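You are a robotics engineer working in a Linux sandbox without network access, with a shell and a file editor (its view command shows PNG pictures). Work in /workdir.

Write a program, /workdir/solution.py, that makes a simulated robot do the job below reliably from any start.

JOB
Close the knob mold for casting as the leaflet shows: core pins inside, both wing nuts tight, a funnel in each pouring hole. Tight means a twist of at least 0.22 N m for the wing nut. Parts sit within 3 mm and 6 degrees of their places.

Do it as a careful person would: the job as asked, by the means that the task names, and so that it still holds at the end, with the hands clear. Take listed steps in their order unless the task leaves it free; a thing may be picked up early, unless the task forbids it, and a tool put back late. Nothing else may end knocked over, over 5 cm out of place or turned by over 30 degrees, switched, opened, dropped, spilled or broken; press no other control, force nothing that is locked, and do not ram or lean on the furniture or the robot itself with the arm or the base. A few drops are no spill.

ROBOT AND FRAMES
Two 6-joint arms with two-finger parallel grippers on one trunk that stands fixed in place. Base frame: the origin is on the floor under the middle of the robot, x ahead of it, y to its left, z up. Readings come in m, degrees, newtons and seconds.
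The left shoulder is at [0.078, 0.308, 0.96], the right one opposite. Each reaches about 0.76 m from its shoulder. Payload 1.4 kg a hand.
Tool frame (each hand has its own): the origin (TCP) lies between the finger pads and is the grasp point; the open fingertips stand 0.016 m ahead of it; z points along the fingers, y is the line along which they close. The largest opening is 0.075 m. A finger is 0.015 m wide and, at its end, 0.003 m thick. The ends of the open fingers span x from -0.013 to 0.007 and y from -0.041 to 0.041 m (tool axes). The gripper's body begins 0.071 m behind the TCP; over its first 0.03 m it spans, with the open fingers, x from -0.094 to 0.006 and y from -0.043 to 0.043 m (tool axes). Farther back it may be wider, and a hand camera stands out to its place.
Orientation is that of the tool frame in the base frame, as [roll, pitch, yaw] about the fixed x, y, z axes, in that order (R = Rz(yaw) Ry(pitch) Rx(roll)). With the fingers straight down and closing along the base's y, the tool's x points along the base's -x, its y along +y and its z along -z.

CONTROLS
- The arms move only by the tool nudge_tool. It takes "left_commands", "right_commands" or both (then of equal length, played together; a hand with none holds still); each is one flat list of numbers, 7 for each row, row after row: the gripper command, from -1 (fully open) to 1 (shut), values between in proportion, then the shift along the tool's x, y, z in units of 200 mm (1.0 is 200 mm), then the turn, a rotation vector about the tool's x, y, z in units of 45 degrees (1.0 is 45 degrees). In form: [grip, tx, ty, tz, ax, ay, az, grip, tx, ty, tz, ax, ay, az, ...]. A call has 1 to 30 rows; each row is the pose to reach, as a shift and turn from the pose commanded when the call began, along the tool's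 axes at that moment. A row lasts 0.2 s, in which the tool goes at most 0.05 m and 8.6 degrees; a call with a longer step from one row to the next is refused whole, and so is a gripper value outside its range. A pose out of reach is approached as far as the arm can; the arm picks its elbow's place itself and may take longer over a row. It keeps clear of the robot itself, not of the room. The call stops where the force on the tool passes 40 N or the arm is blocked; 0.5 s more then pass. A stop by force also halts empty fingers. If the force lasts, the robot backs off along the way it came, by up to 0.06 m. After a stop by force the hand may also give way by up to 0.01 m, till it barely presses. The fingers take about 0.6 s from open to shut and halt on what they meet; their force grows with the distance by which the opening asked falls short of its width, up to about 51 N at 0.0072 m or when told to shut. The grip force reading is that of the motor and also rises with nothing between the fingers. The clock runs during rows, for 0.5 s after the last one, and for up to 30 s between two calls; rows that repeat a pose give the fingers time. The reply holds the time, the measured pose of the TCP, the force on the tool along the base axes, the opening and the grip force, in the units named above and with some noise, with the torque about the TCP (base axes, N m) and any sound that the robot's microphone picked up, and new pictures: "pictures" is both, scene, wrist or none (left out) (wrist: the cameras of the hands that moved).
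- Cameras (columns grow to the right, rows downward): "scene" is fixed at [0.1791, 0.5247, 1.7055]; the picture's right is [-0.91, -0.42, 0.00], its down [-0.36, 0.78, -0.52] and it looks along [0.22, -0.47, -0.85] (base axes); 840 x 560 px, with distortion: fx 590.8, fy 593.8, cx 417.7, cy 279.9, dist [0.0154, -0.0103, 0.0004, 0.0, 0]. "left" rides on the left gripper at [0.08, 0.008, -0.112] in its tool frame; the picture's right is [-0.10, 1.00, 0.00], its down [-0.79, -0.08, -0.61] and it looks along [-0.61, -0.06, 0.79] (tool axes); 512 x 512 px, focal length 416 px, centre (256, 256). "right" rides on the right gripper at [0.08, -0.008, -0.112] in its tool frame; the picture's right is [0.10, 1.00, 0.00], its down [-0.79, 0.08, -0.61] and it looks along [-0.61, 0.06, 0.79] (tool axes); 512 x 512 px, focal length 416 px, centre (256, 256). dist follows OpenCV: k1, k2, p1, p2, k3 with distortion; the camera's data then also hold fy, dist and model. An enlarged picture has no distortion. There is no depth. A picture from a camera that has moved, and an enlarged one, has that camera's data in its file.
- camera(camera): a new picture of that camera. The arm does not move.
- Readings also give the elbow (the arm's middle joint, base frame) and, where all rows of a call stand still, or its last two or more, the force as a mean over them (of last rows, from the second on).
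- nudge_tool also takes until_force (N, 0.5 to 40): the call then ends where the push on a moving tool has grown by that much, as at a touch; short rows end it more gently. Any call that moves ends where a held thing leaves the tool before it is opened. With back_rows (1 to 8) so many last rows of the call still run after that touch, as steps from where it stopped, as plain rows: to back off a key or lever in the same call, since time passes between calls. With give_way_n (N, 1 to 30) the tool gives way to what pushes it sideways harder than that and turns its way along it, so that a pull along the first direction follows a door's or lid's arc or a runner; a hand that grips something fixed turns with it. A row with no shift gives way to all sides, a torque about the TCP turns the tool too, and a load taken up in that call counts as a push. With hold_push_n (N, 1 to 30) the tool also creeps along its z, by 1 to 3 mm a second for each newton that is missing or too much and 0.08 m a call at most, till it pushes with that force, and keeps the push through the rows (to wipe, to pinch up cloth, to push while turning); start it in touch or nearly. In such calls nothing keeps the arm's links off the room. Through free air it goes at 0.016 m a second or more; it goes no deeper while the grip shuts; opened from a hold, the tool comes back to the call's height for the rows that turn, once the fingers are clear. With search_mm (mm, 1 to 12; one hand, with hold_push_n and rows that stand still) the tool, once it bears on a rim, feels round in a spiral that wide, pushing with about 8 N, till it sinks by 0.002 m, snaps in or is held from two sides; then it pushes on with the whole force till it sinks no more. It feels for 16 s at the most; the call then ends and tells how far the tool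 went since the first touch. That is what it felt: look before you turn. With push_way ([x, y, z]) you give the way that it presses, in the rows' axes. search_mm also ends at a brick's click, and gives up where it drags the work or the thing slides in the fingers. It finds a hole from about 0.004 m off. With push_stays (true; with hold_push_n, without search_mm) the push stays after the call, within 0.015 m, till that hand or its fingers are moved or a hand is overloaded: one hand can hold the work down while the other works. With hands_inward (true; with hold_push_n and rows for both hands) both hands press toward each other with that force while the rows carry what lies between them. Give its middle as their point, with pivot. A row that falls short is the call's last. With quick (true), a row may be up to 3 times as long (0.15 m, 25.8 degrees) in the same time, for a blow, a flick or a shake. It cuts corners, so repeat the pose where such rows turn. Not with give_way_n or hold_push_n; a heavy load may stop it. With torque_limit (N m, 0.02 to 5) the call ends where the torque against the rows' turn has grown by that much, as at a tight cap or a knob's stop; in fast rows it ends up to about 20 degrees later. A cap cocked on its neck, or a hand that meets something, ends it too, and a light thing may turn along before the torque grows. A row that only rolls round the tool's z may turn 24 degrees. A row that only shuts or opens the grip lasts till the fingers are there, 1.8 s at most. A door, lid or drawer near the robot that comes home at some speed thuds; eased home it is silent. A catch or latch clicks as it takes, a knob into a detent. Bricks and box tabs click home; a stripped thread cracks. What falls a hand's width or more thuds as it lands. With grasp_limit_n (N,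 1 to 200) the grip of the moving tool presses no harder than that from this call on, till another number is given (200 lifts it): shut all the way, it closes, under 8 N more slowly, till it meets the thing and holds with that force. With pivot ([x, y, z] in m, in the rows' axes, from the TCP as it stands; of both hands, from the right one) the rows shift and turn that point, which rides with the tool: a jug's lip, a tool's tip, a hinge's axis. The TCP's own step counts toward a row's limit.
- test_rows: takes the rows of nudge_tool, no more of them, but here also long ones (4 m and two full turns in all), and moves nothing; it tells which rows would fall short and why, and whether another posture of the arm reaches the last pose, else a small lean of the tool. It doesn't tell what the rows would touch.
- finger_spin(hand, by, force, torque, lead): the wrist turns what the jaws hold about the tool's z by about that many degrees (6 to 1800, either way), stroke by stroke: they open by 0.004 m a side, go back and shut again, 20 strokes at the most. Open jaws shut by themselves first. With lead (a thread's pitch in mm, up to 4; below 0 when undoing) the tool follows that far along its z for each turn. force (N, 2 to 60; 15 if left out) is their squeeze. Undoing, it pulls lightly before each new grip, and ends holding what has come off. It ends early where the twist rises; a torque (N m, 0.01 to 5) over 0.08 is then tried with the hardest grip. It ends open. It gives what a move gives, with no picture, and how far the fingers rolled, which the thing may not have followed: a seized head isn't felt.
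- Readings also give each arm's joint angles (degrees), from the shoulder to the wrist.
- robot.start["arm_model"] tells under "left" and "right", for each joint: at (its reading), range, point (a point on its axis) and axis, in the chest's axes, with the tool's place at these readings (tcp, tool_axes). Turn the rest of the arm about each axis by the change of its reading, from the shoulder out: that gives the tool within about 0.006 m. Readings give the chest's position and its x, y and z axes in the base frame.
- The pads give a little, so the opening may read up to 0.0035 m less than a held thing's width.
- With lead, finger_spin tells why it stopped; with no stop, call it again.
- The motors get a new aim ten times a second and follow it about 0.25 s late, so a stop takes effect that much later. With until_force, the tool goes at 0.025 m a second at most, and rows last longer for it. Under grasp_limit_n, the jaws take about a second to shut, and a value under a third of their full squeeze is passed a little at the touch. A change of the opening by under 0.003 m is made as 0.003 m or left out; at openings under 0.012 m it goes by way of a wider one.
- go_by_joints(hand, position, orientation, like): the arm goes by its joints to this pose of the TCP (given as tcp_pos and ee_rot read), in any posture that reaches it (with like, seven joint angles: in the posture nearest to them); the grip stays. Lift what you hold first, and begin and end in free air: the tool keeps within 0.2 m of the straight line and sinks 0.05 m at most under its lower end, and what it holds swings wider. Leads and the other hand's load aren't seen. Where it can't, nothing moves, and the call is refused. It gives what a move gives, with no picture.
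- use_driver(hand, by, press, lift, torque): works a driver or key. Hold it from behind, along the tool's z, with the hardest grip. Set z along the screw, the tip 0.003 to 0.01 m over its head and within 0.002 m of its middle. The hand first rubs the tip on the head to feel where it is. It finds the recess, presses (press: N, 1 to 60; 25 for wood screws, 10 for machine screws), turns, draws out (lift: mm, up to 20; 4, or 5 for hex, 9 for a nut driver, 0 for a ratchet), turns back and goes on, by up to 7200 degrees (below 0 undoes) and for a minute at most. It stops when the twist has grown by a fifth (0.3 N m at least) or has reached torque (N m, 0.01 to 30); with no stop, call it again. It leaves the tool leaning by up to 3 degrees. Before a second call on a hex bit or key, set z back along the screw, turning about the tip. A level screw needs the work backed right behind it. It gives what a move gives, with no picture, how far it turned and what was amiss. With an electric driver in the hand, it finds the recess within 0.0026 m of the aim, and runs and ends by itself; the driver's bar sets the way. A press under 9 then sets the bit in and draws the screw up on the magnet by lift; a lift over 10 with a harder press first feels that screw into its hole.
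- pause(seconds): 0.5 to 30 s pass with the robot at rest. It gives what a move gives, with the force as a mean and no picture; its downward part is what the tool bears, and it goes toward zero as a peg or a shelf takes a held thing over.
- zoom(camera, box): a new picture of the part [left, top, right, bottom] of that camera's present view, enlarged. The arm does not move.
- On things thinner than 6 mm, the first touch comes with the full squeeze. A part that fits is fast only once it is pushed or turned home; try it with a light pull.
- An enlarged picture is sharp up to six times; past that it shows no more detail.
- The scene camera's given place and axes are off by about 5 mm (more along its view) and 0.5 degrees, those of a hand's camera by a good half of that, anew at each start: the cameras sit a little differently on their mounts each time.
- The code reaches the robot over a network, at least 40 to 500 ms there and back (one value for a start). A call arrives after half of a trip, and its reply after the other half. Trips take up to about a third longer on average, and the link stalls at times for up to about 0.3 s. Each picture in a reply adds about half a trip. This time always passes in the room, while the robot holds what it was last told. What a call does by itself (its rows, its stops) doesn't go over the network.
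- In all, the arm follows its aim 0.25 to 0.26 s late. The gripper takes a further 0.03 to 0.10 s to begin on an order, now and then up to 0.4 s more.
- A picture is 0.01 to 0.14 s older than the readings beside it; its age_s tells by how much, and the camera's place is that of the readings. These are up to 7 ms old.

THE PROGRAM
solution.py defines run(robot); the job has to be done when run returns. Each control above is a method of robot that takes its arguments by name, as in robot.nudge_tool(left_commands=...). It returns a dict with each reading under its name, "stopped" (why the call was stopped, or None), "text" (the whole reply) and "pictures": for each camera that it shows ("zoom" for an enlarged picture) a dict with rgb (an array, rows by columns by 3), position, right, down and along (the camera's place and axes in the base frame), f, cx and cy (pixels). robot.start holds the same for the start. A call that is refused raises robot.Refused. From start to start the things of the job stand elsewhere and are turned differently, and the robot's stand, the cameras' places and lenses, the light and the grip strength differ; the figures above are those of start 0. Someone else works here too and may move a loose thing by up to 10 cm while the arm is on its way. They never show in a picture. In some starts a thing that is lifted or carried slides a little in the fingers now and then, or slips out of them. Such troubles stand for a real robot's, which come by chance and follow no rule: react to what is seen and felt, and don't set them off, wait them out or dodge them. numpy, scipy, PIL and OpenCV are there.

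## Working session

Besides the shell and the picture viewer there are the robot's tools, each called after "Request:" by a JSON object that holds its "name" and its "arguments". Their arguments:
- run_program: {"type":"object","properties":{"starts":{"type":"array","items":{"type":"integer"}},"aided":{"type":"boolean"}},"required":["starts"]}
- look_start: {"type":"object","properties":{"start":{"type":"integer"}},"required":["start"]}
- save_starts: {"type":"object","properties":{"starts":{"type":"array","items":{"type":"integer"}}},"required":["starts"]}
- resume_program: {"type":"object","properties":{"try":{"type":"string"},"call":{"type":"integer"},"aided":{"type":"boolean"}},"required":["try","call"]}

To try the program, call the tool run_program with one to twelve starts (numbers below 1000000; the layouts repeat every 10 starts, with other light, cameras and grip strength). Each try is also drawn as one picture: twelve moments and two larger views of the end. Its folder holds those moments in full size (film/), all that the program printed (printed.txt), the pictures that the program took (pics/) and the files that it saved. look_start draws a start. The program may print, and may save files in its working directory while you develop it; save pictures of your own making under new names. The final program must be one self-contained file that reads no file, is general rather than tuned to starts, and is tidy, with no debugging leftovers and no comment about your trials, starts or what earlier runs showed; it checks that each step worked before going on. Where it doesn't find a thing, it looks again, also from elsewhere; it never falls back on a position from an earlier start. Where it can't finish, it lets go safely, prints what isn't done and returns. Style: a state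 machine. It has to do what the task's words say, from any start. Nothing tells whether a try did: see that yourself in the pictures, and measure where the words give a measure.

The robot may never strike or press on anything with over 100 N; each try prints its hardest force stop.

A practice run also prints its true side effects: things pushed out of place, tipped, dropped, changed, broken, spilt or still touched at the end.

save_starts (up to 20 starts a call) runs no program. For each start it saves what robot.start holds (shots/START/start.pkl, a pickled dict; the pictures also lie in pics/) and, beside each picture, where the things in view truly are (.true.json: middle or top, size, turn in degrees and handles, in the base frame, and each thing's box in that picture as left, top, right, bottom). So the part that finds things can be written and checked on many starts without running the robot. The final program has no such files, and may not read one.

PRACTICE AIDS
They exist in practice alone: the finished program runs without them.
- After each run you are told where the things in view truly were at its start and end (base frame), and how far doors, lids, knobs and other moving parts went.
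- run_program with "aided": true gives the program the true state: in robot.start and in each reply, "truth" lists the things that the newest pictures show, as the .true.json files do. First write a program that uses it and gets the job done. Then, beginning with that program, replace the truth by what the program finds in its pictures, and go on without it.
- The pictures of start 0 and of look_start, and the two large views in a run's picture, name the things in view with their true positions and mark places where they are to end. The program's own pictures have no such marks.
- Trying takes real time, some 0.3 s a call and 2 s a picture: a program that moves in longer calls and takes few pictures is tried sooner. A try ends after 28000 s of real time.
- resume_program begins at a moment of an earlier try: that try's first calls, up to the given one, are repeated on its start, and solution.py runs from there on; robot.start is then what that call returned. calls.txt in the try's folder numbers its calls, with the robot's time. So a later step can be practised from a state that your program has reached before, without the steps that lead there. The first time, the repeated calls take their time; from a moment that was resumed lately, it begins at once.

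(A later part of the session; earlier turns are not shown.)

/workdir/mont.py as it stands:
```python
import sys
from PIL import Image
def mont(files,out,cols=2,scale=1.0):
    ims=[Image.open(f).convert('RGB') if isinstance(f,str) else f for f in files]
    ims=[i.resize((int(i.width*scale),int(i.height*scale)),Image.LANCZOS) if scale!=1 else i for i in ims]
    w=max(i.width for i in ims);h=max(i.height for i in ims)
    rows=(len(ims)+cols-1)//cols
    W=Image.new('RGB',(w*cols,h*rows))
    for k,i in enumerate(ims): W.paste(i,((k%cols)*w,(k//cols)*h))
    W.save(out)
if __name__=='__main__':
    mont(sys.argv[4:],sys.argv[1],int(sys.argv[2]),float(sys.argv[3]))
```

```bash
cd /workdir && awk '/PLACED clamp/{p=1} p' runs/044_start69/log.txt | grep -v -E ">> |colour|stroke|hover|approach|<nudge|twists|stud|gauge|down|seen|seat" | cut -c1-150 | awk '!/funnel/ || c++<16' | head -130
```

```text
[268 496s] PLACED clamp plate 0.983 178 [-0.3 0.4 -0.8 -0.2 -0. -0.1]
[268 496s] plan wing nut right 15.8 False w 0.044 lean put 0 part tilt 90
[268 496s] plan wing nut right 15.9 False w 0.044 lean put 10 part tilt 90
[270 530s] spot wing nut 0.879 251 [2.5 2.3 1.1 -14.3 17. 1.9]
[274 535s] closed 0.0412 55.6 [1.1 1.5 1.5 0.2 -0.2 -0. ]
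[276 536s] load 0.781 233 2.08 [-1. 0.7 -1.9 1.4 0.8 -1.8]
[276 536s] SETBACK TAKE there is no way on with the wing nut
[281 559s] SETBACK RECOVER the wing nut slipped out of the fingers
[286 565s] relay [-2.1 -3.1 8.9 -0.5 0.4 -0.1] [-3.0, -1.1, 8.8]
[290 568s] spot wing nut 0.817 247 [11.6 -5.3 -2.4 -146.2 85.5 46.5]
[290 568s] plan wing nut right 22.6 False w 0.044 lean put 45 part tilt 90
[290 568s] plan wing nut right 16.5 False w 0.044 lean put 10 part tilt 90
[292 604s] spot wing nut 0.888 248 [3.4 1.3 -2.7 -12.7 7. -0.9]
[296 609s] closed 0.012 56.1 [2.8 -1.7 10.6 0.4 -0.6 -0.1]
[297 610s] SETBACK TAKE the fingers missed the wing nut
[298 611s] plan wing nut right 22.6 False w 0.044 lean put 45 part tilt 90
[298 611s] plan wing nut right 18.6 False w 0.044 lean put 10 part tilt 90
[300 641s] spot wing nut 0.859 249 [-16.8 13.4 3. -140.8 98.7 -47.3]
[300 641s] plan wing nut right 22.6 False w 0.044 lean put 45 part tilt 90
[302 672s] spot wing nut 0.932 242 [-0.7 0.5 -0.6 0.3 0.6 -0.3]
[305 676s] closed 0.0406 55.9 [0.3 -0.6 0.1 -0. 0.2 0. ]
[306 677s] plan wing nut right 16.6 False w 0.044 lean put 44.8 part tilt 90
[307 696s] SETBACK RELAY the wing nut slipped out of the fingers
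[312 702s] examine [301.0, 8.0, 751.0] 2.19 [('nut', 0.81, 237, 1.0, 118)]
[312 702s] found [(' nut', 419, -91, 757, 117), ('nnel', 374, -122, 773, 0), ('nnel', 239, -251, 753, 69), (' nut', 305, 16, 756, 118)]
[312 702s] plan wing nut left 16.1 False w 0.044 lean put 10 part tilt 90
[316 745s] spot wing nut 0.801 247 [-0.4 -5.4 1. 1.6 -1.5 0.4]
[319 749s] short [-1.5 2.7 3.9 0.5 0.4 0. ]
[319 749s] SETBACK TAKE the fingers did not get to the wing nut
[320 750s] plan wing nut right 16.1 False w 0.044 lean put 10 part tilt 90
[324 791s] spot wing nut 0.835 237 [0.2 6.1 0.6 -1.7 3.6 0.4]
[328 796s] closed 0.0424 56.0 [0.2 -0.7 3.2 -0.3 0.2 -0.1]
[330 798s] load 0.765 214 1.05 [0.1 0.5 -1.7 2. -0.5 0.7]
[330 798s] plan wing nut right 15.1 False w 0.044 lean put 9.23 part tilt 90
[333 818s] relay [-0. -0.8 -0.4 -0.4 0.2 0.1] [1.0, -0.1, 4.2]
[337 821s] spot wing nut 0.886 247 [0.3 3.9 6.3 -26.7 -0.7 -1.5]
[337 821s] plan wing nut right 16.1 False w 0.044 lean put 20 part tilt 90
[339 852s] spot wing nut 0.878 235 [-2.4 0.4 -0.2 -1. 0.1 -0.1]
[343 857s] closed 0.0424 56.1 [0.8 1.3 1.1 0.3 -0.4 -0.1]
[345 859s] load 0.812 216 0.687 [1.3 0.4 -1.5 2.7 -3.6 -0.4]
[345 859s] plan wing nut right 15.2 False w 0.044 lean put 16.9 part tilt 90
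[348 879s] relay [-1.2 -0. 0.7 -0. -0. 0. ] [-0.4, -1.3, 5.5]
[352 882s] spot wing nut 0.864 242 [1.2 3.8 6.5 -27.2 -0.8 0.4]
[352 882s] plan wing nut right 16.5 False w 0.044 lean put 30 part tilt 90
[354 912s] spot wing nut 0.897 235 [-0.3 0.7 -0.8 -0.6 -0.2 -0.1]
[357 916s] closed 0.0424 56.1 [0.2 -0.5 -1.1 0. -0.2 -0. ]
[359 918s] load 0.837 211 0.501 [0.7 0.4 -0.1 1.4 -2.6 -0. ]
[359 918s] plan wing nut right 15.6 False w 0.044 lean put 27.5 part tilt 90
[362 935s] relay [-0.2 0.3 1.2 -0.1 0. 0.1] [-0.5, -1.0, 5.5]
[366 938s] spot wing nut 0.904 252 [-1.2 2.5 -0.5 -0.2 -16.2 -0.7]
[366 938s] plan wing nut left 8.96 False w 0.044 lean put 40 part tilt 20
[370 981s] spot wing nut 0.843 261 [-1.5 -3.7 2.2 0.8 -0.2 -0.7]
[373 985s] closed 0.0416 55.8 [-1.6 0. 0.9 -0.1 0.4 0. ]
[375 986s] load 0.804 231 0.936 [1. 0.7 -2.7 -0.5 0.1 -2.9]
[375 986s] plan wing nut left 8.27 False w 0.044 lean put 41 part tilt 20
[379 1011s] relay [-0.3 1.3 -1.5 -0.1 0.4 0.1] [-2.7, -0.1, 3.9]
[383 1014s] spot wing nut 0.861 209 [-0. 0.2 4.5 0.2 0.3 -1.1]
[383 1014s] plan wing nut left 0.000155 True w 0.0166 lean put 0.176 part tilt 0.176
[385 1035s] spot wing nut 0.797 216 [0.8 -1. -3. -0.3 1.2 0.1]
[389 1041s] closed 0.0156 55.8 [2.5 1.4 -0.4 0.2 -0.5 0. ]
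[391 1042s] load 0.809 157 1.21 [-0.8 0. -1. 0.6 -0.1 -0.1]
[391 1042s] plan wing nut left 0.7 True w 0.0166 lean put 0.721 part tilt 0.176
[395 1051s] mold 0.901 531 [2.1 -5.3 1.6 -0.7 0.7 -0.6]
[415 1074s] PLACED wing nut 0.831 216 [-1.1 0.1 3.8 0.8 -1.9 -0.4]
[415 1074s] SETBACK INSERT the wing nut does not sit right
[415 1074s] plan wing nut left 0.0183 True w 0.0166 lean put 4.05 part tilt 0.954
[417 1078s] spot wing nut 0.807 232 [1. 0.2 3. 2. 0.2 1.1]
[421 1083s] closed 0.0156 55.5 [-0.4 0.4 0.2 0.3 0.1 -0. ]
[423 1084s] load 0.795 168 0.613 [-1.7 0.1 3.5 -1.7 0.4 0.6]
[423 1084s] plan wing nut left 0.0145 True w 0.0166 lean put 4.21 part tilt 0.954
[427 1090s] mold 0.885 1005 [-7.4 -1.7 -0.9 -0.1 0.1 -1.3]
[434 1099s] load 0.717 169 0.205 [1. 0.1 -1.7 -0. 0.4 -0.2]
[444 1113s] PLACED wing nut 0.801 240 [-1. -0.4 5.1 -0.4 -0.7 0.2]
[444 1113s] SETBACK INSERT the wing nut does not sit right
[444 1113s] plan wing nut left 0.0042 True w 0.0166 lean put 1.2 part tilt 1.2
[446 1117s] spot wing nut 0.777 216 [0.8 2.1 0.3 0.4 -0.1 0.3]
[449 1122s] closed 0.0156 55.7 [-0.1 0.5 -1.4 0.3 0.4 0.3]
[451 1123s] load 0.839 153 1.04 [2.3 0.1 -0.8 0.1 5.4 0.4]
[451 1123s] plan wing nut left 0.715 True w 0.0166 lean put 4.33 part tilt 1.2
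[456 1134s] mold 0.845 403 [-2.8 6. -1.4 1. 0.5 0.8]
[463 1142s] load 0.848 152 0.515 [-0.7 -0.1 -0.2 0.7 -3.2 -0. ]
[476 1157s] PLACED wing nut 0.833 215 [-1.3 0.7 2.3 0.5 -3.1 -0.7]
[478 1163s] mold 0.964 449 [2.9 1. 0.3 -0.1 -0.6 0.2]
[480 1169s] mold 0.846 767 [-1.8 -1.9 -0.3 0. 0.4 -0.3]
[481 1169s] nut 0.747 [82.3, 1.3, 84.9] 83.3 -46.5
[484 1173s] nut 0.761 [82.2, 1.0, 84.1] 83.3 -46.4
[504 1230s] mold 0.924 453 [-0.1 2. 2.5 -0.2 0.5 0.2]
[505 1230s] nut 0.753 [83.4, 1.2, 82.0] 80.8 1.35
[524 1282s] nut 0.772 [83.8, 1.0, 79.8] 77.8 5.37
[524 1282s] plan funnel right 0.00364 True w 0.034 lean put 1.89 part tilt 1.89
[527 1306s] spot funnel 0.968 223 [2.3 0. 0.3 -0.1 0. 0.2]
[531 1311s] closed 0.0322 55.6 [-1.8 -0.5 -3.4 -0.2 0.3 -0.1]
[533 1312s] load 0.959 171 1.01 [0.2 -1.7 -0.9 2.8 0.1 0. ]
[533 1312s] SETBACK TAKE there is no way on with the funnel
[538 1322s] relay [-1.4 2. -3. 0.2 0.1 0. ] [-0.2, -0.9, 1.2]
[542 1325s] spot funnel 0.957 222 [0.2 0. -3.1 -0. 0.5 0. ]
[542 1325s] plan funnel right 0.0339 True w 0.034 lean put 3.89 part tilt 1.89
[544 1342s] spot funnel 1 221 [1.1 -0.7 -0.8 0. -0.2 -0. ]
[547 1346s] closed 0.033 56.1 [-0.6 0.1 -1. 0.1 0.3 0. ]
[549 1347s] SETBACK TAKE there is no way on with the funnel
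[554 1357s] relay [-0.3 0.7 -1.1 -0.1 0.2 0.1] [0.7, -0.5, 4.3]
[558 1360s] spot funnel 0.99 221 [1.6 -1.7 -0.4 -0.1 0.3 -0. ]
[558 1360s] plan funnel right 0.215 True w 0.034 lean put 8.19 part tilt 1.89
[560 1378s] spot funnel 0.969 230 [-0. 1. -0.3 -0.1 -0. 0.1]
[564 1383s] closed 0.033 56.3 [-2. -0.3 -0.6 -0.2 0.4 -0.1]
[566 1384s] load 0.983 221 0.542 [0.7 -0.8 -0.5 1.5 0.3 -0.3]
[566 1384s] SETBACK TAKE there is no way on with the funnel
[571 1394s] relay [-0.9 -1. -1.5 -0.1 0.1 0.1] [-0.9, 0.5, 4.7]
[575 1397s] spot funnel 0.973 259 [0.3 1.7 0.1 -0.1 0.3 0. ]
[575 1397s] plan funnel left 0.303 True w 0.034 lean put 8.2 part tilt 1.89
[579 1426s] spot funnel 0.506 218 [2.3 -3.2 -1.2 -0.2 0.3 0.1]
[582 1431s] closed 0.033 56.2 [0. -0.7 -0.3 0.2 0. 0.1]
[584 1432s] load 0.982 195 1.48 [4.2 -1.7 -6.5 2.5 0.1 0.4]
[584 1432s] SETBACK TAKE there is no way on with the funnel
[589 1443s] relay [2.6 -3.4 4.2 -0.5 -0.2 0.2] [0.5, -0.6, 0.8]
[593 1446s] spot funnel 0.995 218 [0.9 -1.3 4.2 -0.9 0.7 0. ]
[601 1480s] closed 0.0328 55.9 [1. -0.8 -1.3 -0.3 -0.2 0. ]
[603 1481s] load 0.946 222 0.629 [0.8 -0. -0.1 0.2 0.1 -0. ]
[608 1491s] relay [0.2 0.4 -4.8 -0.1 0. -0.1] [0.6, -0.6, 1.3]
[617 1517s] closed 0.0328 55.4 [-0.1 -0.8 0.6 -0.3 -0.1 -0. ]
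[624 1529s] relay [0.2 0.2 -0.6 -0.2 -0. -0. ] [2.0, 0.4, 4.2]
[634 1564s] closed 0.0322 56.1 [-1.2 0.3 -0.5 -0.1 -0. 0.3]
[636 1566s] load 0.965 223 0.915 [0.5 1.1 0.4 -1.7 0.1 0.6]
[641 1576s] relay [0.4 -1.5 0.1 -0.3 -0.3 0.1] [0.0, 0.1, 0.4]
[652 1610s] closed 0.0322 55.8 [-1.7 1.7 -0.2 -0. 0.6 0.1]
[654 1611s] load 0.983 172 0.676 [0.6 -1.2 -0.6 2. 0.7 0. ]
[659 1621s] relay [0.3 -0.2 -3.9 0.2 -0.5 0. ] [-0.5, -0.3, 1.0]
[668 1646s] closed 0.0322 56.6 [-1.1 0.2 -0.7 0.2 -0.1 -0. ]
[670 1648s] load 0.976 222 0.953 [0.9 -0.2 0.4 0.5 -0. -0.1]
[675 1658s] relay [-0.7 0.9 -1. -0. 0. 0.2] [0.1, -0.6, 4.0]
```

```bash
cd /workdir && awk '/PLACED clamp/{p=1} p' runs/044_start65/log.txt | grep -v -E ">> |colour|stroke|hover|<nudge|twists|stud|gauge|down|seen|seat|examine" | cut -c1-190 | head -50; cat src/l_find.py
```

```text
[214 399s] PLACED clamp plate 0.855 166 [-1.4 -0.4 2. 0.7 0.8 0.2]
[214 399s] plan wing nut right 25.5 False w 0.0316 lean put 40 part tilt 90
[214 399s] plan wing nut right 20.2 False w 0.0459 lean put 20 part tilt 90
[216 430s] spot wing nut 0.699 240 [2. 4.1 2.4 -2.7 -1. -1.5]
[216 430s] approach [1.8 4. 2.9 -2.2 0.7 -0.9] lean 9.87
[219 435s] short [-0.1 0.6 5.1 0.2 -0.1 -0. ]
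[219 435s] SETBACK TAKE the fingers did not get to the wing nut
[220 436s] plan wing nut right 25.5 False w 0.0316 lean put 40 part tilt 90
[220 436s] plan wing nut right 20 False w 0.0421 lean put 0 part tilt 90
[222 468s] spot wing nut 0.691 247 [1.3 -2.5 4. 1.2 -1.2 -0.2]
[222 468s] approach [1.4 -2.4 3.7 1.4 -0.5 0. ] lean 18.3
[226 474s] closed 0.0149 52.7 [5.9 3.7 4.4 0.9 -1.2 -0.4]
[227 475s] SETBACK TAKE there is no way on with the wing nut
[232 495s] relay [-2.2 -0.9 2. -0.3 0.4 -0.3] [-0.2, -1.8, 8.8]
[236 498s] spot wing nut 0.377 245 [11.4 -2.5 0.6 0. -3. -9. ]
[361 761s] found [(' nut', 643, -16, 757, 91), ('nnel', 433, 37, 773, 0), ('nnel', 392, -240, 774, 0)]
[361 761s] plan wing nut right 25.5 False w 0.0316 lean put 40 part tilt 90
[364 788s] spot wing nut 0.519 238 [0.6 3.9 -0.8 0.8 -4.7 3. ]
[364 788s] approach [1.1 4.2 -0.4 -1.4 -0.8 3. ] lean 39.8
[368 794s] closed 0.0133 52.8 [2.2 1.8 4.3 0.3 -0.7 0.4]
[369 796s] plan wing nut right 16 False w 0.0316 lean put 37 part tilt 90
[372 819s] relay [-0.7 -0.7 -0.4 0.1 -0. -0.1] [-2.4, -1.9, 3.3]
[376 822s] spot wing nut 0.321 154 [-6. 1. 3.3 34.4 18.6 109.2]
[516 1137s] found [('nnel', 433, 37, 773, 0), ('nnel', 392, -240, 774, 0)]
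[516 1137s] SETBACK SEARCH a wing nut is not to be found
[652 1450s] found [('nnel', 433, 37, 773, 0), ('nnel', 392, -240, 774, 0), (' nut', 623, -329, 830, 82)]
[652 1450s] plan wing nut right 21.8 False w 0.0381 lean put 30 part tilt 90
[655 1476s] spot wing nut 0.368 251 [-8. -10.2 2.7 29.1 -0.1 -7.7]
[655 1476s] SETBACK TAKE the wing nut is not where it was
[820 1785s] found [('nnel', 433, 37, 773, 0), ('nnel', 392, -240, 774, 0), (' nut', 696, -4, 755, 122)]
[820 1785s] SETBACK CHOOSE there is no way to take the wing nut
[971 2114s] found [('nnel', 433, 37, 773, 0), ('nnel', 392, -240, 774, 0), (' nut', 411, -286, 750, 6)]
[971 2114s] plan wing nut right 6.32 False w 0.044 lean put 0 part tilt 0
[975 2141s] spot wing nut 0.444 63 [-15.4 0.8 11.4 -7.5 158.5 83.5]
[975 2141s] SETBACK TAKE the wing nut is not where it was
[1130 2461s] found [('nnel', 433, 37, 773, 0), ('nnel', 392, -240, 774, 0)]
[1130 2461s] SETBACK SEARCH a wing nut is not to be found
[1254 2729s] found [('nnel', 433, 37, 773, 0), ('nnel', 392, -240, 774, 0), (' nut', 381, 368, 750, 10)]
[1254 2729s] plan wing nut left 1.52 True w 0.0166 lean put 4.42 part tilt 0.933
[1257 2740s] spot wing nut 0.454 217 [4.9 0.7 -3. 1.2 5.2 -0.9]
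[1257 2740s] SETBACK TAKE the wing nut is not where it was
[1302 2806s] found [('nnel', 433, 37, 773, 0), ('nnel', 392, -240, 774, 0), (' nut', 684, 248, 759, 118), (' nut', 686, 183, 758, 123)]
[1302 2806s] SETBACK CHOOSE there is no way to take the wing nut
[1449 3116s] found [('nnel', 433, 37, 773, 0), ('nnel', 392, -240, 774, 0), (' nut', 686, 183, 758, 123)]
[1449 3116s] SETBACK CHOOSE there is no way to take the wing nut
[1591 3432s] found [('nnel', 433, 37, 773, 0), ('nnel', 392, -240, 774, 0)]
[1591 3432s] SETBACK SEARCH a wing nut is not to be found
[1594 3442s] END


# ---------------------------------------------------------------- finding the parts

def peaks(merit, least, apart, most):
    """The pixels of the highest peaks of a map."""
    merit, found = merit.copy(), []
    while len(found) < most and merit.max() > least:
        v, u = np.unravel_index(merit.argmax(), merit.shape)
        found.append(np.array([u, v], float))
        cv2.circle(merit, (int(u), int(v)), int(apart), 0, -1)
    return found


def recognise(view, kind, poses, radius, own=None):
    """The best fit of a resting part that has about one of the poses."""
    fits = []
    for _, T in search_pose(view, kind.shape, poses, radius, own, keep=3):
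        slant = 2 if not kind.small else 0.7 if kind.round and abs(T[2, 2]) > 0.97 else 8
        fits.append(fit_pose([view], kind.shape, T, spread((20, 20, 2 if kind.small else 4), (slant, slant, 10)), 4 * MM, own))
    return best_of(fits)


def share_seen(view, kind, fit):
    return fit.count and fit.count / len(kind.shape.contour(apply(inv(fit.pose), view.pose[:3, 3]))[0])


def colour_share(view, kind, T, colour):
    """How much of a part's body shows the colour of a kind."""
    points = apply(T, np.vstack([hull.centre + share * (hull.corners - hull.centre) for hull in kind.shape.hulls
                                 for share in (0.2, 0.4, 0.6)]))
    return colour.tinted(view.sample(view.project(points)[None])).mean()


def likely(view, kind, T):
    """Whether the colours agree: the halves have one outline, and a cavity has the circles of a pin."""
    note('   colour', kind.name, colour_share(view, kind, T, PINK if kind.small else kind))
    return colour_share(view, kind, T, PINK) < 0.6 if kind.small else colour_share(view, kind, T, kind) > 0.3


class Finder(Cell):
    """Searches the board and the table round it."""

    AREA = (0.215, 0.39)

    def survey(self):
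        """Look over the board: where it lies, where the leaflet stands and where the large parts are."""
        views, relief = [], self.relief()
        relief.floor(0.84)
        for x, y in ((-1, -3), (1, -3), (1, -1), (-1, -1), (-1, 1), (1, 1), (1, 3), (-1, 3)):
            arm = self.overlook(apply(self.board.pose, (0.09 * x, 0.09 * y, 0)), relief)
            if arm:
                views.append(self.screen(arm.picture()))
        self.study(views)

    def study(self, views):
        fit = fit_pose(views, BOARD.shape, self.board.pose, spread((10, 10, 1), (0.2, 0.2, 2)), 12 * MM)
        if fit.support > 0.4:
            self.place_board(fit.pose)
        self.find_leaflet(views)
        self.find_blocks(views)

    def find_leaflet(self, views):
        """The leaflet's lower edge is the line at which the table's colour gives way to pale paper."""
        table = self.board.pose @ shift(z=TABLE_Z - MAT_Z)
        grid = np.stack(np.mgrid[0.12:0.32:0.002, -0.4:0.4:0.005, :1], -1)[:, :, 0]
        points, steps = apply(table, grid), []
        for view in views:
            colour = cv2.cvtColor(view.sample(view.project(points)), cv2.COLOR_RGB2HSV)[..., 1]
            seen = view.shows(points.reshape(-1, 3)).reshape(colour.shape) & (grid[..., 0] > 0.168)
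            steps.append(np.where(seen & np.roll(seen, 4, 0), np.roll(colour, 4, 0) - colour, 0))
        step = np.sum(steps, 0) / np.maximum(np.count_nonzero(steps, 0), 1)
        x, y, yaw = np.mgrid[0.176:0.27:0.002, -0.15:0.151:0.01, -12:12.1:1].reshape(3, -1, 1)
        along = np.linspace(-0.21, 0.21, 43)
        merit = ndimage.map_coordinates(step, [(x + 0.004 - along * np.sin(yaw * DEG) - 0.12) / 0.002,
                                               (y + along * np.cos(yaw * DEG) + 0.4) / 0.005], order=1).mean(1)
        best = merit.argmax()
        note('leaflet', merit[best], x[best, 0], y[best, 0], yaw[best, 0])
        if merit[best] > 0.05:
            self.leaflet.pose = table @ shift(x[best, 0], y[best, 0]) @ turn(EZ, yaw[best, 0] * DEG)

    def unexplained(self, view, on_things=False):
        """The pixels that show the table's working area, or what lies on it, and nothing that is known."""
        pixels = np.stack(np.meshgrid(*(np.arange(2, n, 4) for n in view.size)), -1).reshape(-1, 2)
        points = view.on_level(pixels, MAT_Z + 2 * MM)
        kept = view.screens
        view.screens = [screen for screen in kept if not on_things or not isinstance(screen[0], Thing)] \
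            + [(t, t.shape, t.pose, 0.0) for t in (self.leaflet, self.board)[:1 if on_things else 2]]
        free = (np.abs(apply(inv(self.board.pose), points)[:, :2]) < self.AREA).all(1) & view.shows(points, border=0)
        view.screens = kept
        free = cv2.erode(np.uint8(free.reshape(view.size[::-1] // 4)), np.ones((5, 5), np.uint8))
        return cv2.resize(free, tuple(view.size), interpolation=cv2.INTER_NEAREST)

    def resting(self, kind, spot):
        """The poses that a part may have near a spot, its own seats among them."""
        seats = [self.base.pose @ seat for seat in self.free_seats(kind)] if kind is self.due() else []
        return kind.lying(spot) + [T @ twin for T in seats if norm((T[:3, 3] - spot)[:2]) < 0.025
                                   for twin in (PIN.twins[:12] if kind is NUT else [np.eye(4)])]

    def find_blocks(self, views, on_things=False):
        """Find the missing large parts by their colours and outlines."""
        relief = self.relief()
        for kind in (kind for kind in self.missing() if not kind.small):
            leads = []
            for view in views:
                scale = view.scale(view.on_level(view.centre, MAT_Z))
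                tinted = np.float32(kind.tinted(view.smooth) * self.unexplained(self.screen(view), on_things))
                merit = cv2.GaussianBlur(tinted, (0, 0), 0.02 * scale)
                leads += [(merit[int(v), int(u)], view, (u, v)) for u, v in peaks(merit, 0.3, 0.06 * scale, 3)]
            best = 0, None
            for _, view, pixel in sorted(leads, key=lambda lead: -lead[0]):
                fit = recognise(view, kind, self.resting(kind, relief.under(view, pixel)), 0.07 if kind is PLATE else 0.04)
                seen = share_seen(view, kind, fit)
                note('block', kind.name, fit.support, seen)
                if fit.support > kind.proof and seen > 0.45 and fit.support * seen > best[0] and likely(view, kind, fit.pose):
                    best = fit.support * seen, fit.pose
                if best[0] > 0.7:
                    break
            if best[0]:
                self.things.append(Thing(kind, best[1]))

    def hints(self, view, on_things=False):
        """Pixels round which unexplained edges run in many directions, as they do at a small part."""
        size = 0.02 * view.scale(view.on_level(view.centre, MAT_Z))
        maps = np.maximum(view.edge_maps(1) - 0.2, 0) * self.unexplained(view, on_things)
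        busy = np.sort([cv2.GaussianBlur(m, (0, 0), size / 3) for m in maps], axis=0)[:5].mean(0) * size
        return [(busy[int(v), int(u)], (u, v)) for u, v in peaks(busy, 0.15, 1.25 * size, 6)]

    def examine(self, arm, spot, merit=0):
        """See in an enlarged picture whether a missing small part lies at a spot."""
        view = self.screen(arm.picture(spot + 0.04 * np.array(list(product((-1, 1), (-1, 1), (0, 1))))))
        fits = {kind: recognise(view, kind, self.resting(kind, spot), 0.03 if kind is FUNNEL else 0.018) for kind in (FUNNEL, NUT, PIN) if kind in self.missing()}
        note('examine', (spot / MM).round().tolist(), merit, [(k.name[-3:], round(f.support, 2), f.count, round(share_seen(view, k, f), 1), round(tilt(f.pose) / DEG)) for k, f in fits.items()])
        trace('examine', view, [(k.shape, f.pose) for k, f in fits.items() if f.support > 0.5])
        for kind, fit in fits.items():
            found = Thing(kind, fit.pose)
            apart = all(norm(found.middle() - thing.middle()) > 0.018 for thing in self.things if thing.kind.small)
            if fit.support > kind.proof and share_seen(view, kind, fit) > 0.5 and apart and likely(view, kind, fit.pose):
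                self.things.append(found)
                return True
        return False

    def search(self, around=None, views=36):
        """Look for the missing parts, nearest a place first, and again from other sides."""
        spots = apply(self.board.pose, list(product(*(np.arange(0.015 - half, half, 0.02) for half in self.AREA), [0.01])))
        spots = spots[spots[:, 0] > STAND_X + 0.03]
        near = np.exp(-0.5 * (np.linalg.norm(spots[:, None] - spots, axis=-1) / 0.06) ** 2)
        weight = np.ones(len(spots)) if around is None else np.exp(-np.linalg.norm((spots - around)[:, :2], axis=1) / 0.08)
        looks, eyes = np.zeros(len(spots)), []
        for _ in range(views):
            if not self.missing():
                break
            relief = self.relief()
            aim = (near @ (weight * 0.05 ** looks)).argmax()
            target, again = spots[aim], looks[aim]
            looks += 0.3 * near[aim]
            arm = self.overlook(target, relief, avoid=[eye for at, eye in eyes if norm(at - target) < 0.08])
            if arm is None:
                continue
            view = self.screen(arm.picture())
            trace('search', view, [])
            eyes.append((target, view.pose[:3, 3]))
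            for on_things in (False, True)[:1 + (around is not None and norm((target - around)[:2]) < 0.1)]:
                self.find_blocks([view], on_things)
                for merit, pixel in self.hints(self.screen(view), on_things):
                    spot = relief.under(view, pixel)
                    at = np.linalg.norm((spots - spot)[:, :2], axis=1).argmin()
                    fresh = looks[at] < again + 1.1 and merit > 0.75 * 0.4 ** int(looks[at])
                    if fresh and any(kind.small for kind in self.missing()) \
                            and self.unexplained(self.screen(view), on_things)[int(pixel[1]), int(pixel[0])]:
                        if not self.examine(arm, spot, merit) and merit > 1.3 and looks[at] < 1:
                            weight[at] *= 400
            looks += view.shows(spots, border=25)

    def spot(self, arm, thing, radius):
        """Look at a resting thing from where the hand is, and note where it lies."""
        view = self.screen(arm.picture(thing.corners(radius)))
        kind, middle = thing.kind, thing.middle()
        turns = [0] if kind.round and tilt(thing.pose) < 15 * DEG else (0, -5, 5, -10, 10)
        fit = recognise(view, kind, [shift(*middle) @ turn(EZ, angle * DEG) @ shift(*-middle) @ thing.pose for angle in turns], radius, thing)
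        if fit.support < 0.8:
            floor = apply(thing.pose, kind.corners)[:, 2].min()
            fit = best_of([fit, recognise(view, kind, kind.lying((*middle[:2], floor)), radius, thing)])
        note('spot', kind.name, fit.support, fit.count, gap(fit.pose, thing.pose))
        trace('spot', view, [(kind.shape, fit.pose)])
        if fit.support > 0.5:
            thing.pose = fit.pose
        return fit.support > 0.5
```

```bash
cd /workdir && cd runs/044_start65 && python3 ../../mont.py ../../v/a.png 4 0.8 t0216_*spot.jpg t0222_*spot.jpg t0236_*spot.jpg t0364_*spot.jpg t0376_*spot.jpg t0655_*spot.jpg t0975_*spot.jpg t1257_*spot.jpg; grep -E "examine" log.txt | grep -E "'nut', 0\.[5-9]" | cut -c1-150
```

```text
[56 162s] examine [634.0, -9.0, 751.0] 2.36 [('nel', 0.33, 225, 1.0, 67), ('nut', 0.89, 261, 1.0, 91), ('pin', 0.51, 136, 1.0, 85)]
[57 162s] examine [368.0, 40.0, 751.0] 2.16 [('nel', 0.38, 90, 0.4, 0), ('nut', 0.55, 123, 0.5, 107), ('pin', 0.32, 152, 0.9, 93)]
[62 173s] examine [361.0, 39.0, 740.0] 2.09 [('nel', 0.42, 197, 1.0, 180), ('nut', 0.84, 251, 1.0, 109), ('pin', 0.52, 134, 1.0, 1)]
[241 504s] examine [361.0, 28.0, 740.0] 1.91 [('nut', 0.56, 210, 1.0, 2)]
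[254 519s] examine [475.0, 37.0, 751.0] 2.2 [('nut', 0.94, 16, 0.1, 91)]
[272 555s] examine [367.0, 76.0, 751.0] 0.415 [('nut', 0.51, 125, 0.5, 3)]
[273 555s] examine [368.0, 93.0, 751.0] 0.278 [('nut', 0.52, 218, 1.0, 6)]
[274 555s] examine [367.0, 110.0, 751.0] 0.256 [('nut', 0.51, 223, 1.0, 8)]
[390 845s] examine [356.0, 28.0, 740.0] 1.89 [('nut', 0.5, 214, 1.0, 7)]
[444 978s] examine [324.0, -69.0, 740.0] 0.557 [('nut', 0.61, 60, 0.3, 89)]
[537 1184s] examine [585.0, -292.0, 740.0] 0.716 [('nut', 0.55, 188, 1.0, 1)]
[538 1184s] examine [625.0, -323.0, 820.0] 0.5 [('nut', 0.5, 72, 0.5, 83)]
[539 1184s] examine [632.0, -324.0, 820.0] 0.343 [('nut', 0.59, 73, 0.5, 82)]
[540 1184s] examine [603.0, -295.0, 740.0] 0.341 [('nut', 0.55, 208, 1.0, 4)]
[630 1395s] examine [318.0, 119.0, 740.0] 0.544 [('nut', 0.87, 31, 0.2, 75)]
[699 1532s] examine [664.0, -100.0, 751.0] 0.981 [('nut', 0.51, 75, 0.4, 81)]
[701 1532s] examine [594.0, -293.0, 740.0] 0.65 [('nut', 0.54, 208, 1.0, 4)]
[705 1552s] examine [706.0, -143.0, 740.0] 0.645 [('nut', 0.54, 211, 1.0, 124)]
[706 1552s] examine [684.0, -8.0, 751.0] 0.592 [('nut', 0.69, 107, 0.5, 122)]
[708 1552s] examine [690.0, -98.0, 751.0] 0.455 [('nut', 0.56, 210, 1.0, 124)]
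[709 1552s] examine [704.0, -65.0, 740.0] 0.442 [('nut', 0.58, 205, 1.0, 124)]
[714 1566s] examine [363.0, 33.0, 740.0] 1.3 [('nut', 0.57, 146, 0.6, 8)]
[723 1578s] examine [373.0, -258.0, 751.0] 0.81 [('nut', 0.56, 220, 1.0, 3)]
[735 1604s] examine [686.0, -96.0, 751.0] 0.424 [('nut', 0.56, 209, 1.0, 123)]
[776 1674s] examine [437.0, -149.0, 751.0] 0.334 [('nut', 0.58, 12, 0.0, 87)]
[820 1785s] examine [680.0, 334.0, 751.0] 0.675 [('nut', 0.53, 188, 1.0, 107)]
[842 1848s] examine [357.0, 32.0, 740.0] 2.08 [('nut', 0.52, 208, 1.0, 1)]
[885 1929s] examine [410.0, -293.0, 740.0] 0.808 [('nut', 0.58, 208, 1.1, 6)]
[909 1970s] examine [580.0, 371.0, 751.0] 0.459 [('nut', 0.57, 243, 1.1, 5)]
[980 2146s] examine [410.0, -247.0, 751.0] 2.45 [('nut', 0.57, 65, 0.3, 4)]
[984 2146s] examine [375.0, -253.0, 751.0] 1.84 [('nut', 0.65, 37, 0.2, 93)]
[995 2168s] examine [654.0, -286.0, 751.0] 0.756 [('nut', 0.5, 230, 1.0, 5)]
[1074 2333s] examine [681.0, 64.0, 751.0] 0.228 [('nut', 0.56, 207, 1.0, 122)]
[1082 2355s] examine [357.0, 43.0, 740.0] 1.29 [('nut', 0.52, 150, 0.7, 13)]
[1118 2436s] examine [708.0, -47.0, 740.0] 0.649 [('nut', 0.55, 61, 0.3, 116)]
[1137 2470s] examine [709.0, 211.0, 740.0] 0.756 [('nut', 0.52, 87, 0.3, 97)]
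[1152 2502s] examine [359.0, 31.0, 740.0] 1.73 [('nut', 0.5, 177, 0.8, 1)]
[1169 2526s] examine [373.0, 11.0, 751.0] 0.513 [('nut', 0.55, 216, 1.0, 4)]
[1172 2526s] examine [367.0, 50.0, 740.0] 0.383 [('nut', 0.53, 208, 1.0, 1)]
[1175 2536s] examine [362.0, 367.0, 740.0] 1.57 [('nut', 0.59, 208, 1.0, 10)]
[1300 2806s] examine [682.0, 252.0, 751.0] 0.63 [('nut', 0.66, 107, 0.6, 118)]
[1302 2806s] examine [683.0, 180.0, 751.0] 0.442 [('nut', 0.61, 205, 1.0, 123)]
[1319 2862s] examine [716.0, -8.0, 744.0] 1.02 [('nut', 0.88, 27, 0.1, 93)]
[1326 2872s] examine [321.0, 129.0, 740.0] 0.924 [('nut', 0.51, 48, 0.2, 90)]
[1346 2899s] examine [365.0, 166.0, 751.0] 0.511 [('nut', 0.94, 17, 0.1, 110)]
[1347 2899s] examine [684.0, -11.0, 751.0] 0.403 [('nut', 0.54, 211, 1.0, 124)]
[1348 2899s] examine [683.0, 38.0, 751.0] 0.403 [('nut', 0.55, 207, 1.0, 124)]
[1349 2899s] examine [685.0, -55.0, 751.0] 0.398 [('nut', 0.56, 210, 1.0, 125)]
[1399 2999s] examine [372.0, -26.0, 751.0] 0.222 [('nut', 0.58, 57, 0.3, 104)]
[1448 3116s] examine [364.0, 50.0, 740.0] 0.838 [('nut', 0.52, 33, 0.1, 114)]
[1466 3161s] examine [371.0, 42.0, 751.0] 0.962 [('nut', 0.54, 137, 0.5, 80)]
[1497 3220s] examine [716.0, 404.0, 740.0] 0.343 [('nut', 0.5, 74, 0.3, 113)]
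```

View /workdir/v/a.png

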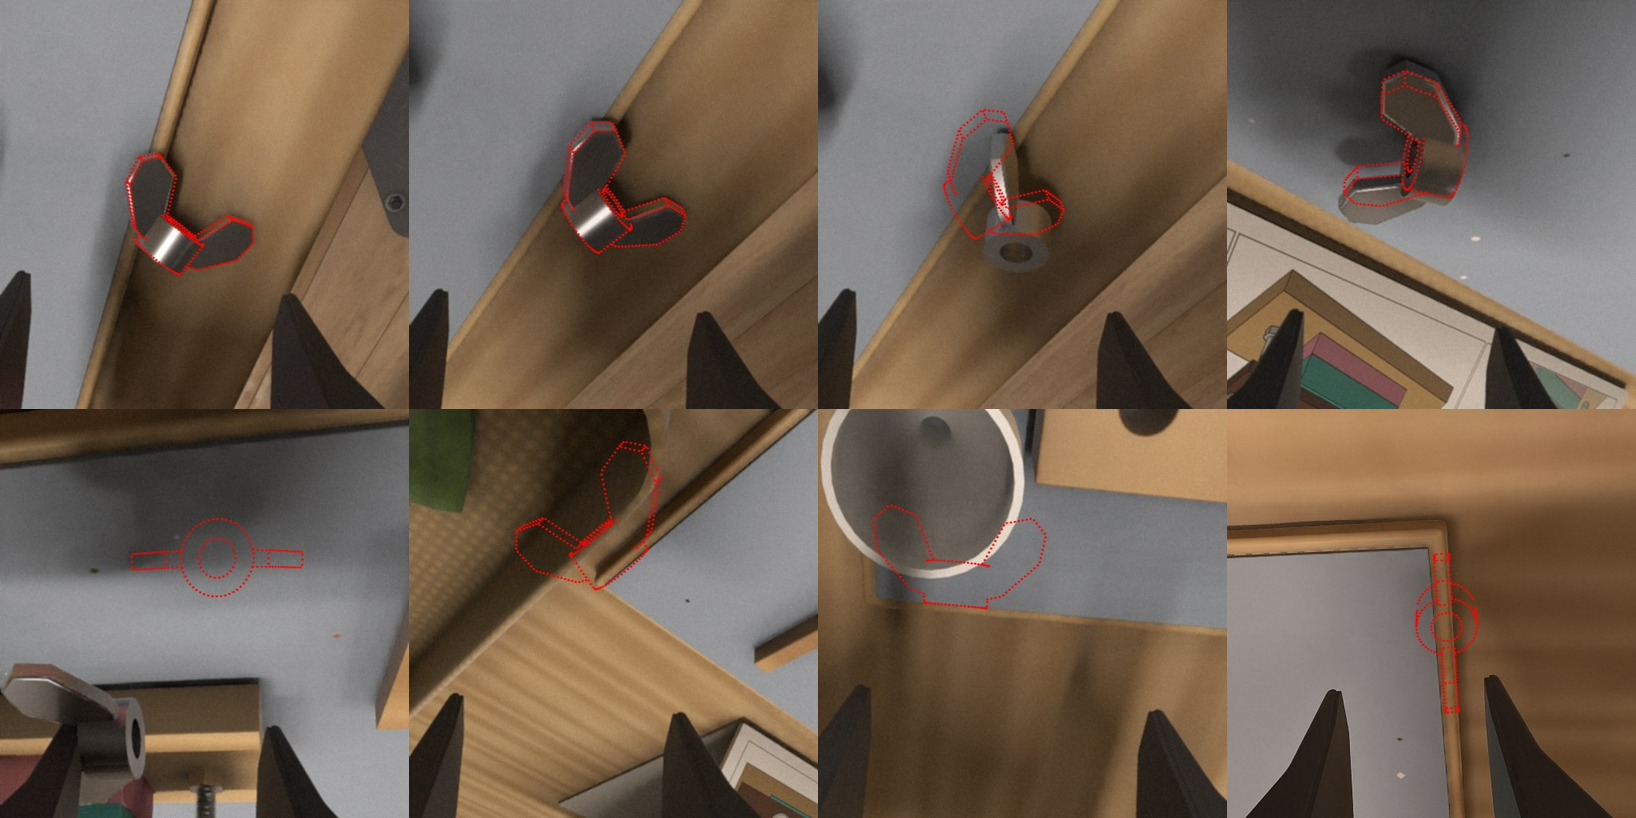

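```bash
cd /workdir && awk '/^\[9[0-9][0-9] /{p=1} p' runs/044_start69/log.txt | grep -v -E ">> (CH|TA|REL|REC)|colour|stroke|hover|approach|twists|stud |gauge|down|seen |seat " | cut -c1-150 | tail -42; for s in 63 66 67 68; do echo == $s; grep -E "tighten|PLACED funnel" runs/044_start$s/log.txt | cut -c1-100; done
```

```text
[957 2217s] mold 0.658 739 [0. -0.1 -0. -0.2 0.1 -0. ]
[957 2217s] nut 0.697 [82.9, 1.6, 78.0] 78 172
[957 2217s] tighten left False 13.2
[959 2224s] mold 0.886 309 [6. -3.5 3.8 0.2 -0.1 0.4]
[960 2224s] nut 0.792 [-82.7, 1.9, 78.6] 78 45.9
[986 2253s] mold 0.818 271 [-1.9 1.4 -4.5 -1.1 0.1 -0.3]
[987 2253s] nut 0.767 [-82.6, 0.7, 79.4] 79.5 143
[987 2253s] tighten left False 83.1
[989 2260s] mold 0.825 684 [-2.1 3.5 -0. 1.3 0.3 -0.3]
[990 2260s] nut 0.747 [81.2, 2.1, 78.3] 76.4 172
[1019 2293s] <nudge_tool> {} stopped in row 1 (left hand): the force on the tool passed its limit at 40 N (the readings are from after the stop); the 
[1025 2298s] mold 0.733 762 [-0. -0.1 -0.1 -0.1 -0.2 -0. ]
[1025 2298s] nut 0.713 [81.7, 0.9, 77.1] 78.4 161
[1025 2298s] tighten left False 10.8
[1027 2304s] mold 0.697 302 [6.5 -1.5 2.5 0.6 -1.5 -0.1]
[1028 2304s] mold 0.658 373 [0.1 0.1 -0.2 0.1 -0. -0.1]
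[1028 2304s] nut 0.778 [-82.2, -0.1, 77.4] 78.2 -33.9
[1046 2328s] <nudge_tool> {} stopped in row 3 (left hand): the force on the tool passed its limit at 40 N (the readings are from after the stop); the 
[1069 2350s] mold 0.957 281 [-2.2 -0.6 -2.6 -1.6 1.9 0.6]
[1070 2350s] nut 0.745 [-82.4, 0.2, 80.3] 79.3 -35.5
[1070 2350s] tighten left False 1.62
[1072 2356s] mold 0.873 682 [-2.2 4. -0.1 1.1 0.2 -0.5]
[1073 2356s] nut 0.715 [81.3, 1.5, 78.0] 76.9 -21.8
[1111 2401s] <nudge_tool> {} stopped in row 3 (left hand): the held thing left the tool; the commanded pose is now the measured one
[1113 2403s] mold 0.84 485 [-2.8 -2. 2.3 0. 0.1 -0.5]
[1114 2403s] nut 0.732 [81.6, 1.5, 76.6] 78.7 -1.97
[1114 2403s] tighten left True -19.9
[1116 2408s] mold 0.943 277 [6.2 -1.9 0.5 -0. -0.8 -0. ]
[1117 2408s] nut 0.783 [-83.4, 0.7, 79.2] 80.5 -32.7
[1157 2456s] mold 0.986 253 [-3.1 -1.3 -3.8 -1.2 0.2 0.5]
[1158 2456s] nut 0.773 [-82.4, -0.7, 80.9] 78.6 -29.8
[1158 2456s] tighten left False -2.99
[1160 2462s] mold 0.88 700 [-0.5 5.8 -0.2 1.7 0.4 -0.4]
[1161 2462s] nut 0.783 [81.3, 2.1, 79.2] 77.1 -0.187
[1172 2480s] mold 0.891 230 [-3.8 -0.8 2.9 -0.4 -0.2 -0.1]
[1173 2480s] nut 0.693 [79.8, 1.0, 77.6] 72.8 -2.01
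[1173 2480s] tighten left True 1.82
[1175 2487s] mold 0.89 277 [0.2 2.9 -6.7 1.5 1.2 -0.1]
[1176 2487s] mold 0.685 362 [0. -0. -0. 0. 0. -0.]
[1176 2487s] nut 0.362 [-84.4, 0.5, 78.6] 81.2 1.17
[1176 2487s] >> FINISH
[1178 2496s] END
== 63
[469 1030s] tighten left False 16.5
[512 1080s] tighten left False 18.4
[553 1128s] tighten left False -4.54
[595 1177s] tighten left False 1.69
[635 1224s] tighten left False 5.52
[677 1276s] tighten left False -4.67
[715 1320s] tighten left False -4.5
[761 1376s] tighten left False -4.6
[800 1422s] tighten left False 6.21
[853 1488s] tighten left False -82.5
[894 1536s] tighten left False 2.57
[916 1566s] tighten left True 2.06
[939 1598s] tighten left True 19.6
[958 1623s] tighten left True 1.01
[993 1672s] PLACED funnel 0.979 220 [-0.3 -0.1 0.8 -1.3 -0.4 0. ]
[1031 1740s] PLACED funnel 1 169 [-0.3 -0.2 0.2 0.3 -0.2 0. ]
[1035 1745s] PLACED funnel 1 169 [-0.2 -0.1 0.5 0.3 -0.3 0. ]
[1037 1745s] PLACED funnel 0.984 205 [-0.3 -0.2 1.3 -0.3 -0.5 -0. ]
== 66
[456 1060s] tighten left False 21.7
[500 1117s] tighten left False 11.2
[540 1168s] tighten left False 1.83
[581 1222s] tighten left False -2.22
[622 1273s] tighten left False -4.77
[665 1330s] tighten left False 6.56
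[704 1377s] tighten left False -1.93
[745 1430s] tighten left False 2.72
[788 1484s] tighten left True -13.9
[813 1522s] tighten left True 37.1
[827 1546s] tighten left True 0.361
[851 1584s] PLACED funnel 0.973 252 [-0.6 0.1 0.5 -0.3 -0.3 0. ]
[891 1642s] PLACED funnel 0.966 252 [-0.7 0. 0.4 0.1 0.3 -0. ]
[895 1648s] PLACED funnel 0.995 204 [-0.3 -0.5 0.2 0.1 0.5 -0. ]
[897 1648s] PLACED funnel 1 169 [-0.1 0.1 0.3 -0.5 -0.2 0. ]
== 67
[482 1127s] tighten left False 16
[522 1185s] tighten left False 17
[563 1242s] tighten left False 2.8
[602 1296s] tighten left False -6.8
[641 1351s] tighten left False -3.64
[677 1404s] tighten left True -34.2
[699 1442s] tighten left True 5.69
[727 1487s] PLACED funnel 0.958 225 [-0.5 0.6 0.7 -0. -0.3 -0. ]
[755 1537s] PLACED funnel 0.99 220 [1.7 -0.1 -1. 0. -0.9 0. ]
[759 1547s] PLACED funnel 1 169 [0.2 0.2 1.8 0. 0.5 0. ]
[761 1547s] PLACED funnel 0.984 204 [0. 0.4 1.3 -0.5 0.3 -0. ]
== 68
[502 1159s] tighten left False 24.2
[543 1215s] tighten left False 21.2
[583 1268s] tighten left False -6.99
[624 1323s] tighten left False -0.151
[661 1373s] tighten left True -53.6
[684 1407s] tighten left True 2.29
[709 1444s] PLACED funnel 0.909 258 [-0.6 0.2 0.8 0.3 -0.2 0. ]
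[738 1489s] PLACED funnel 0.944 252 [0.3 0.1 -0. -0.3 -0. -0. ]
[743 1502s] PLACED funnel 0.979 204 [0.4 0.1 1. -0.7 -0.1 0. ]
[745 1502s] PLACED funnel 1 189 [0. -0. 1.6 0.3 0.4 -0. ]
```

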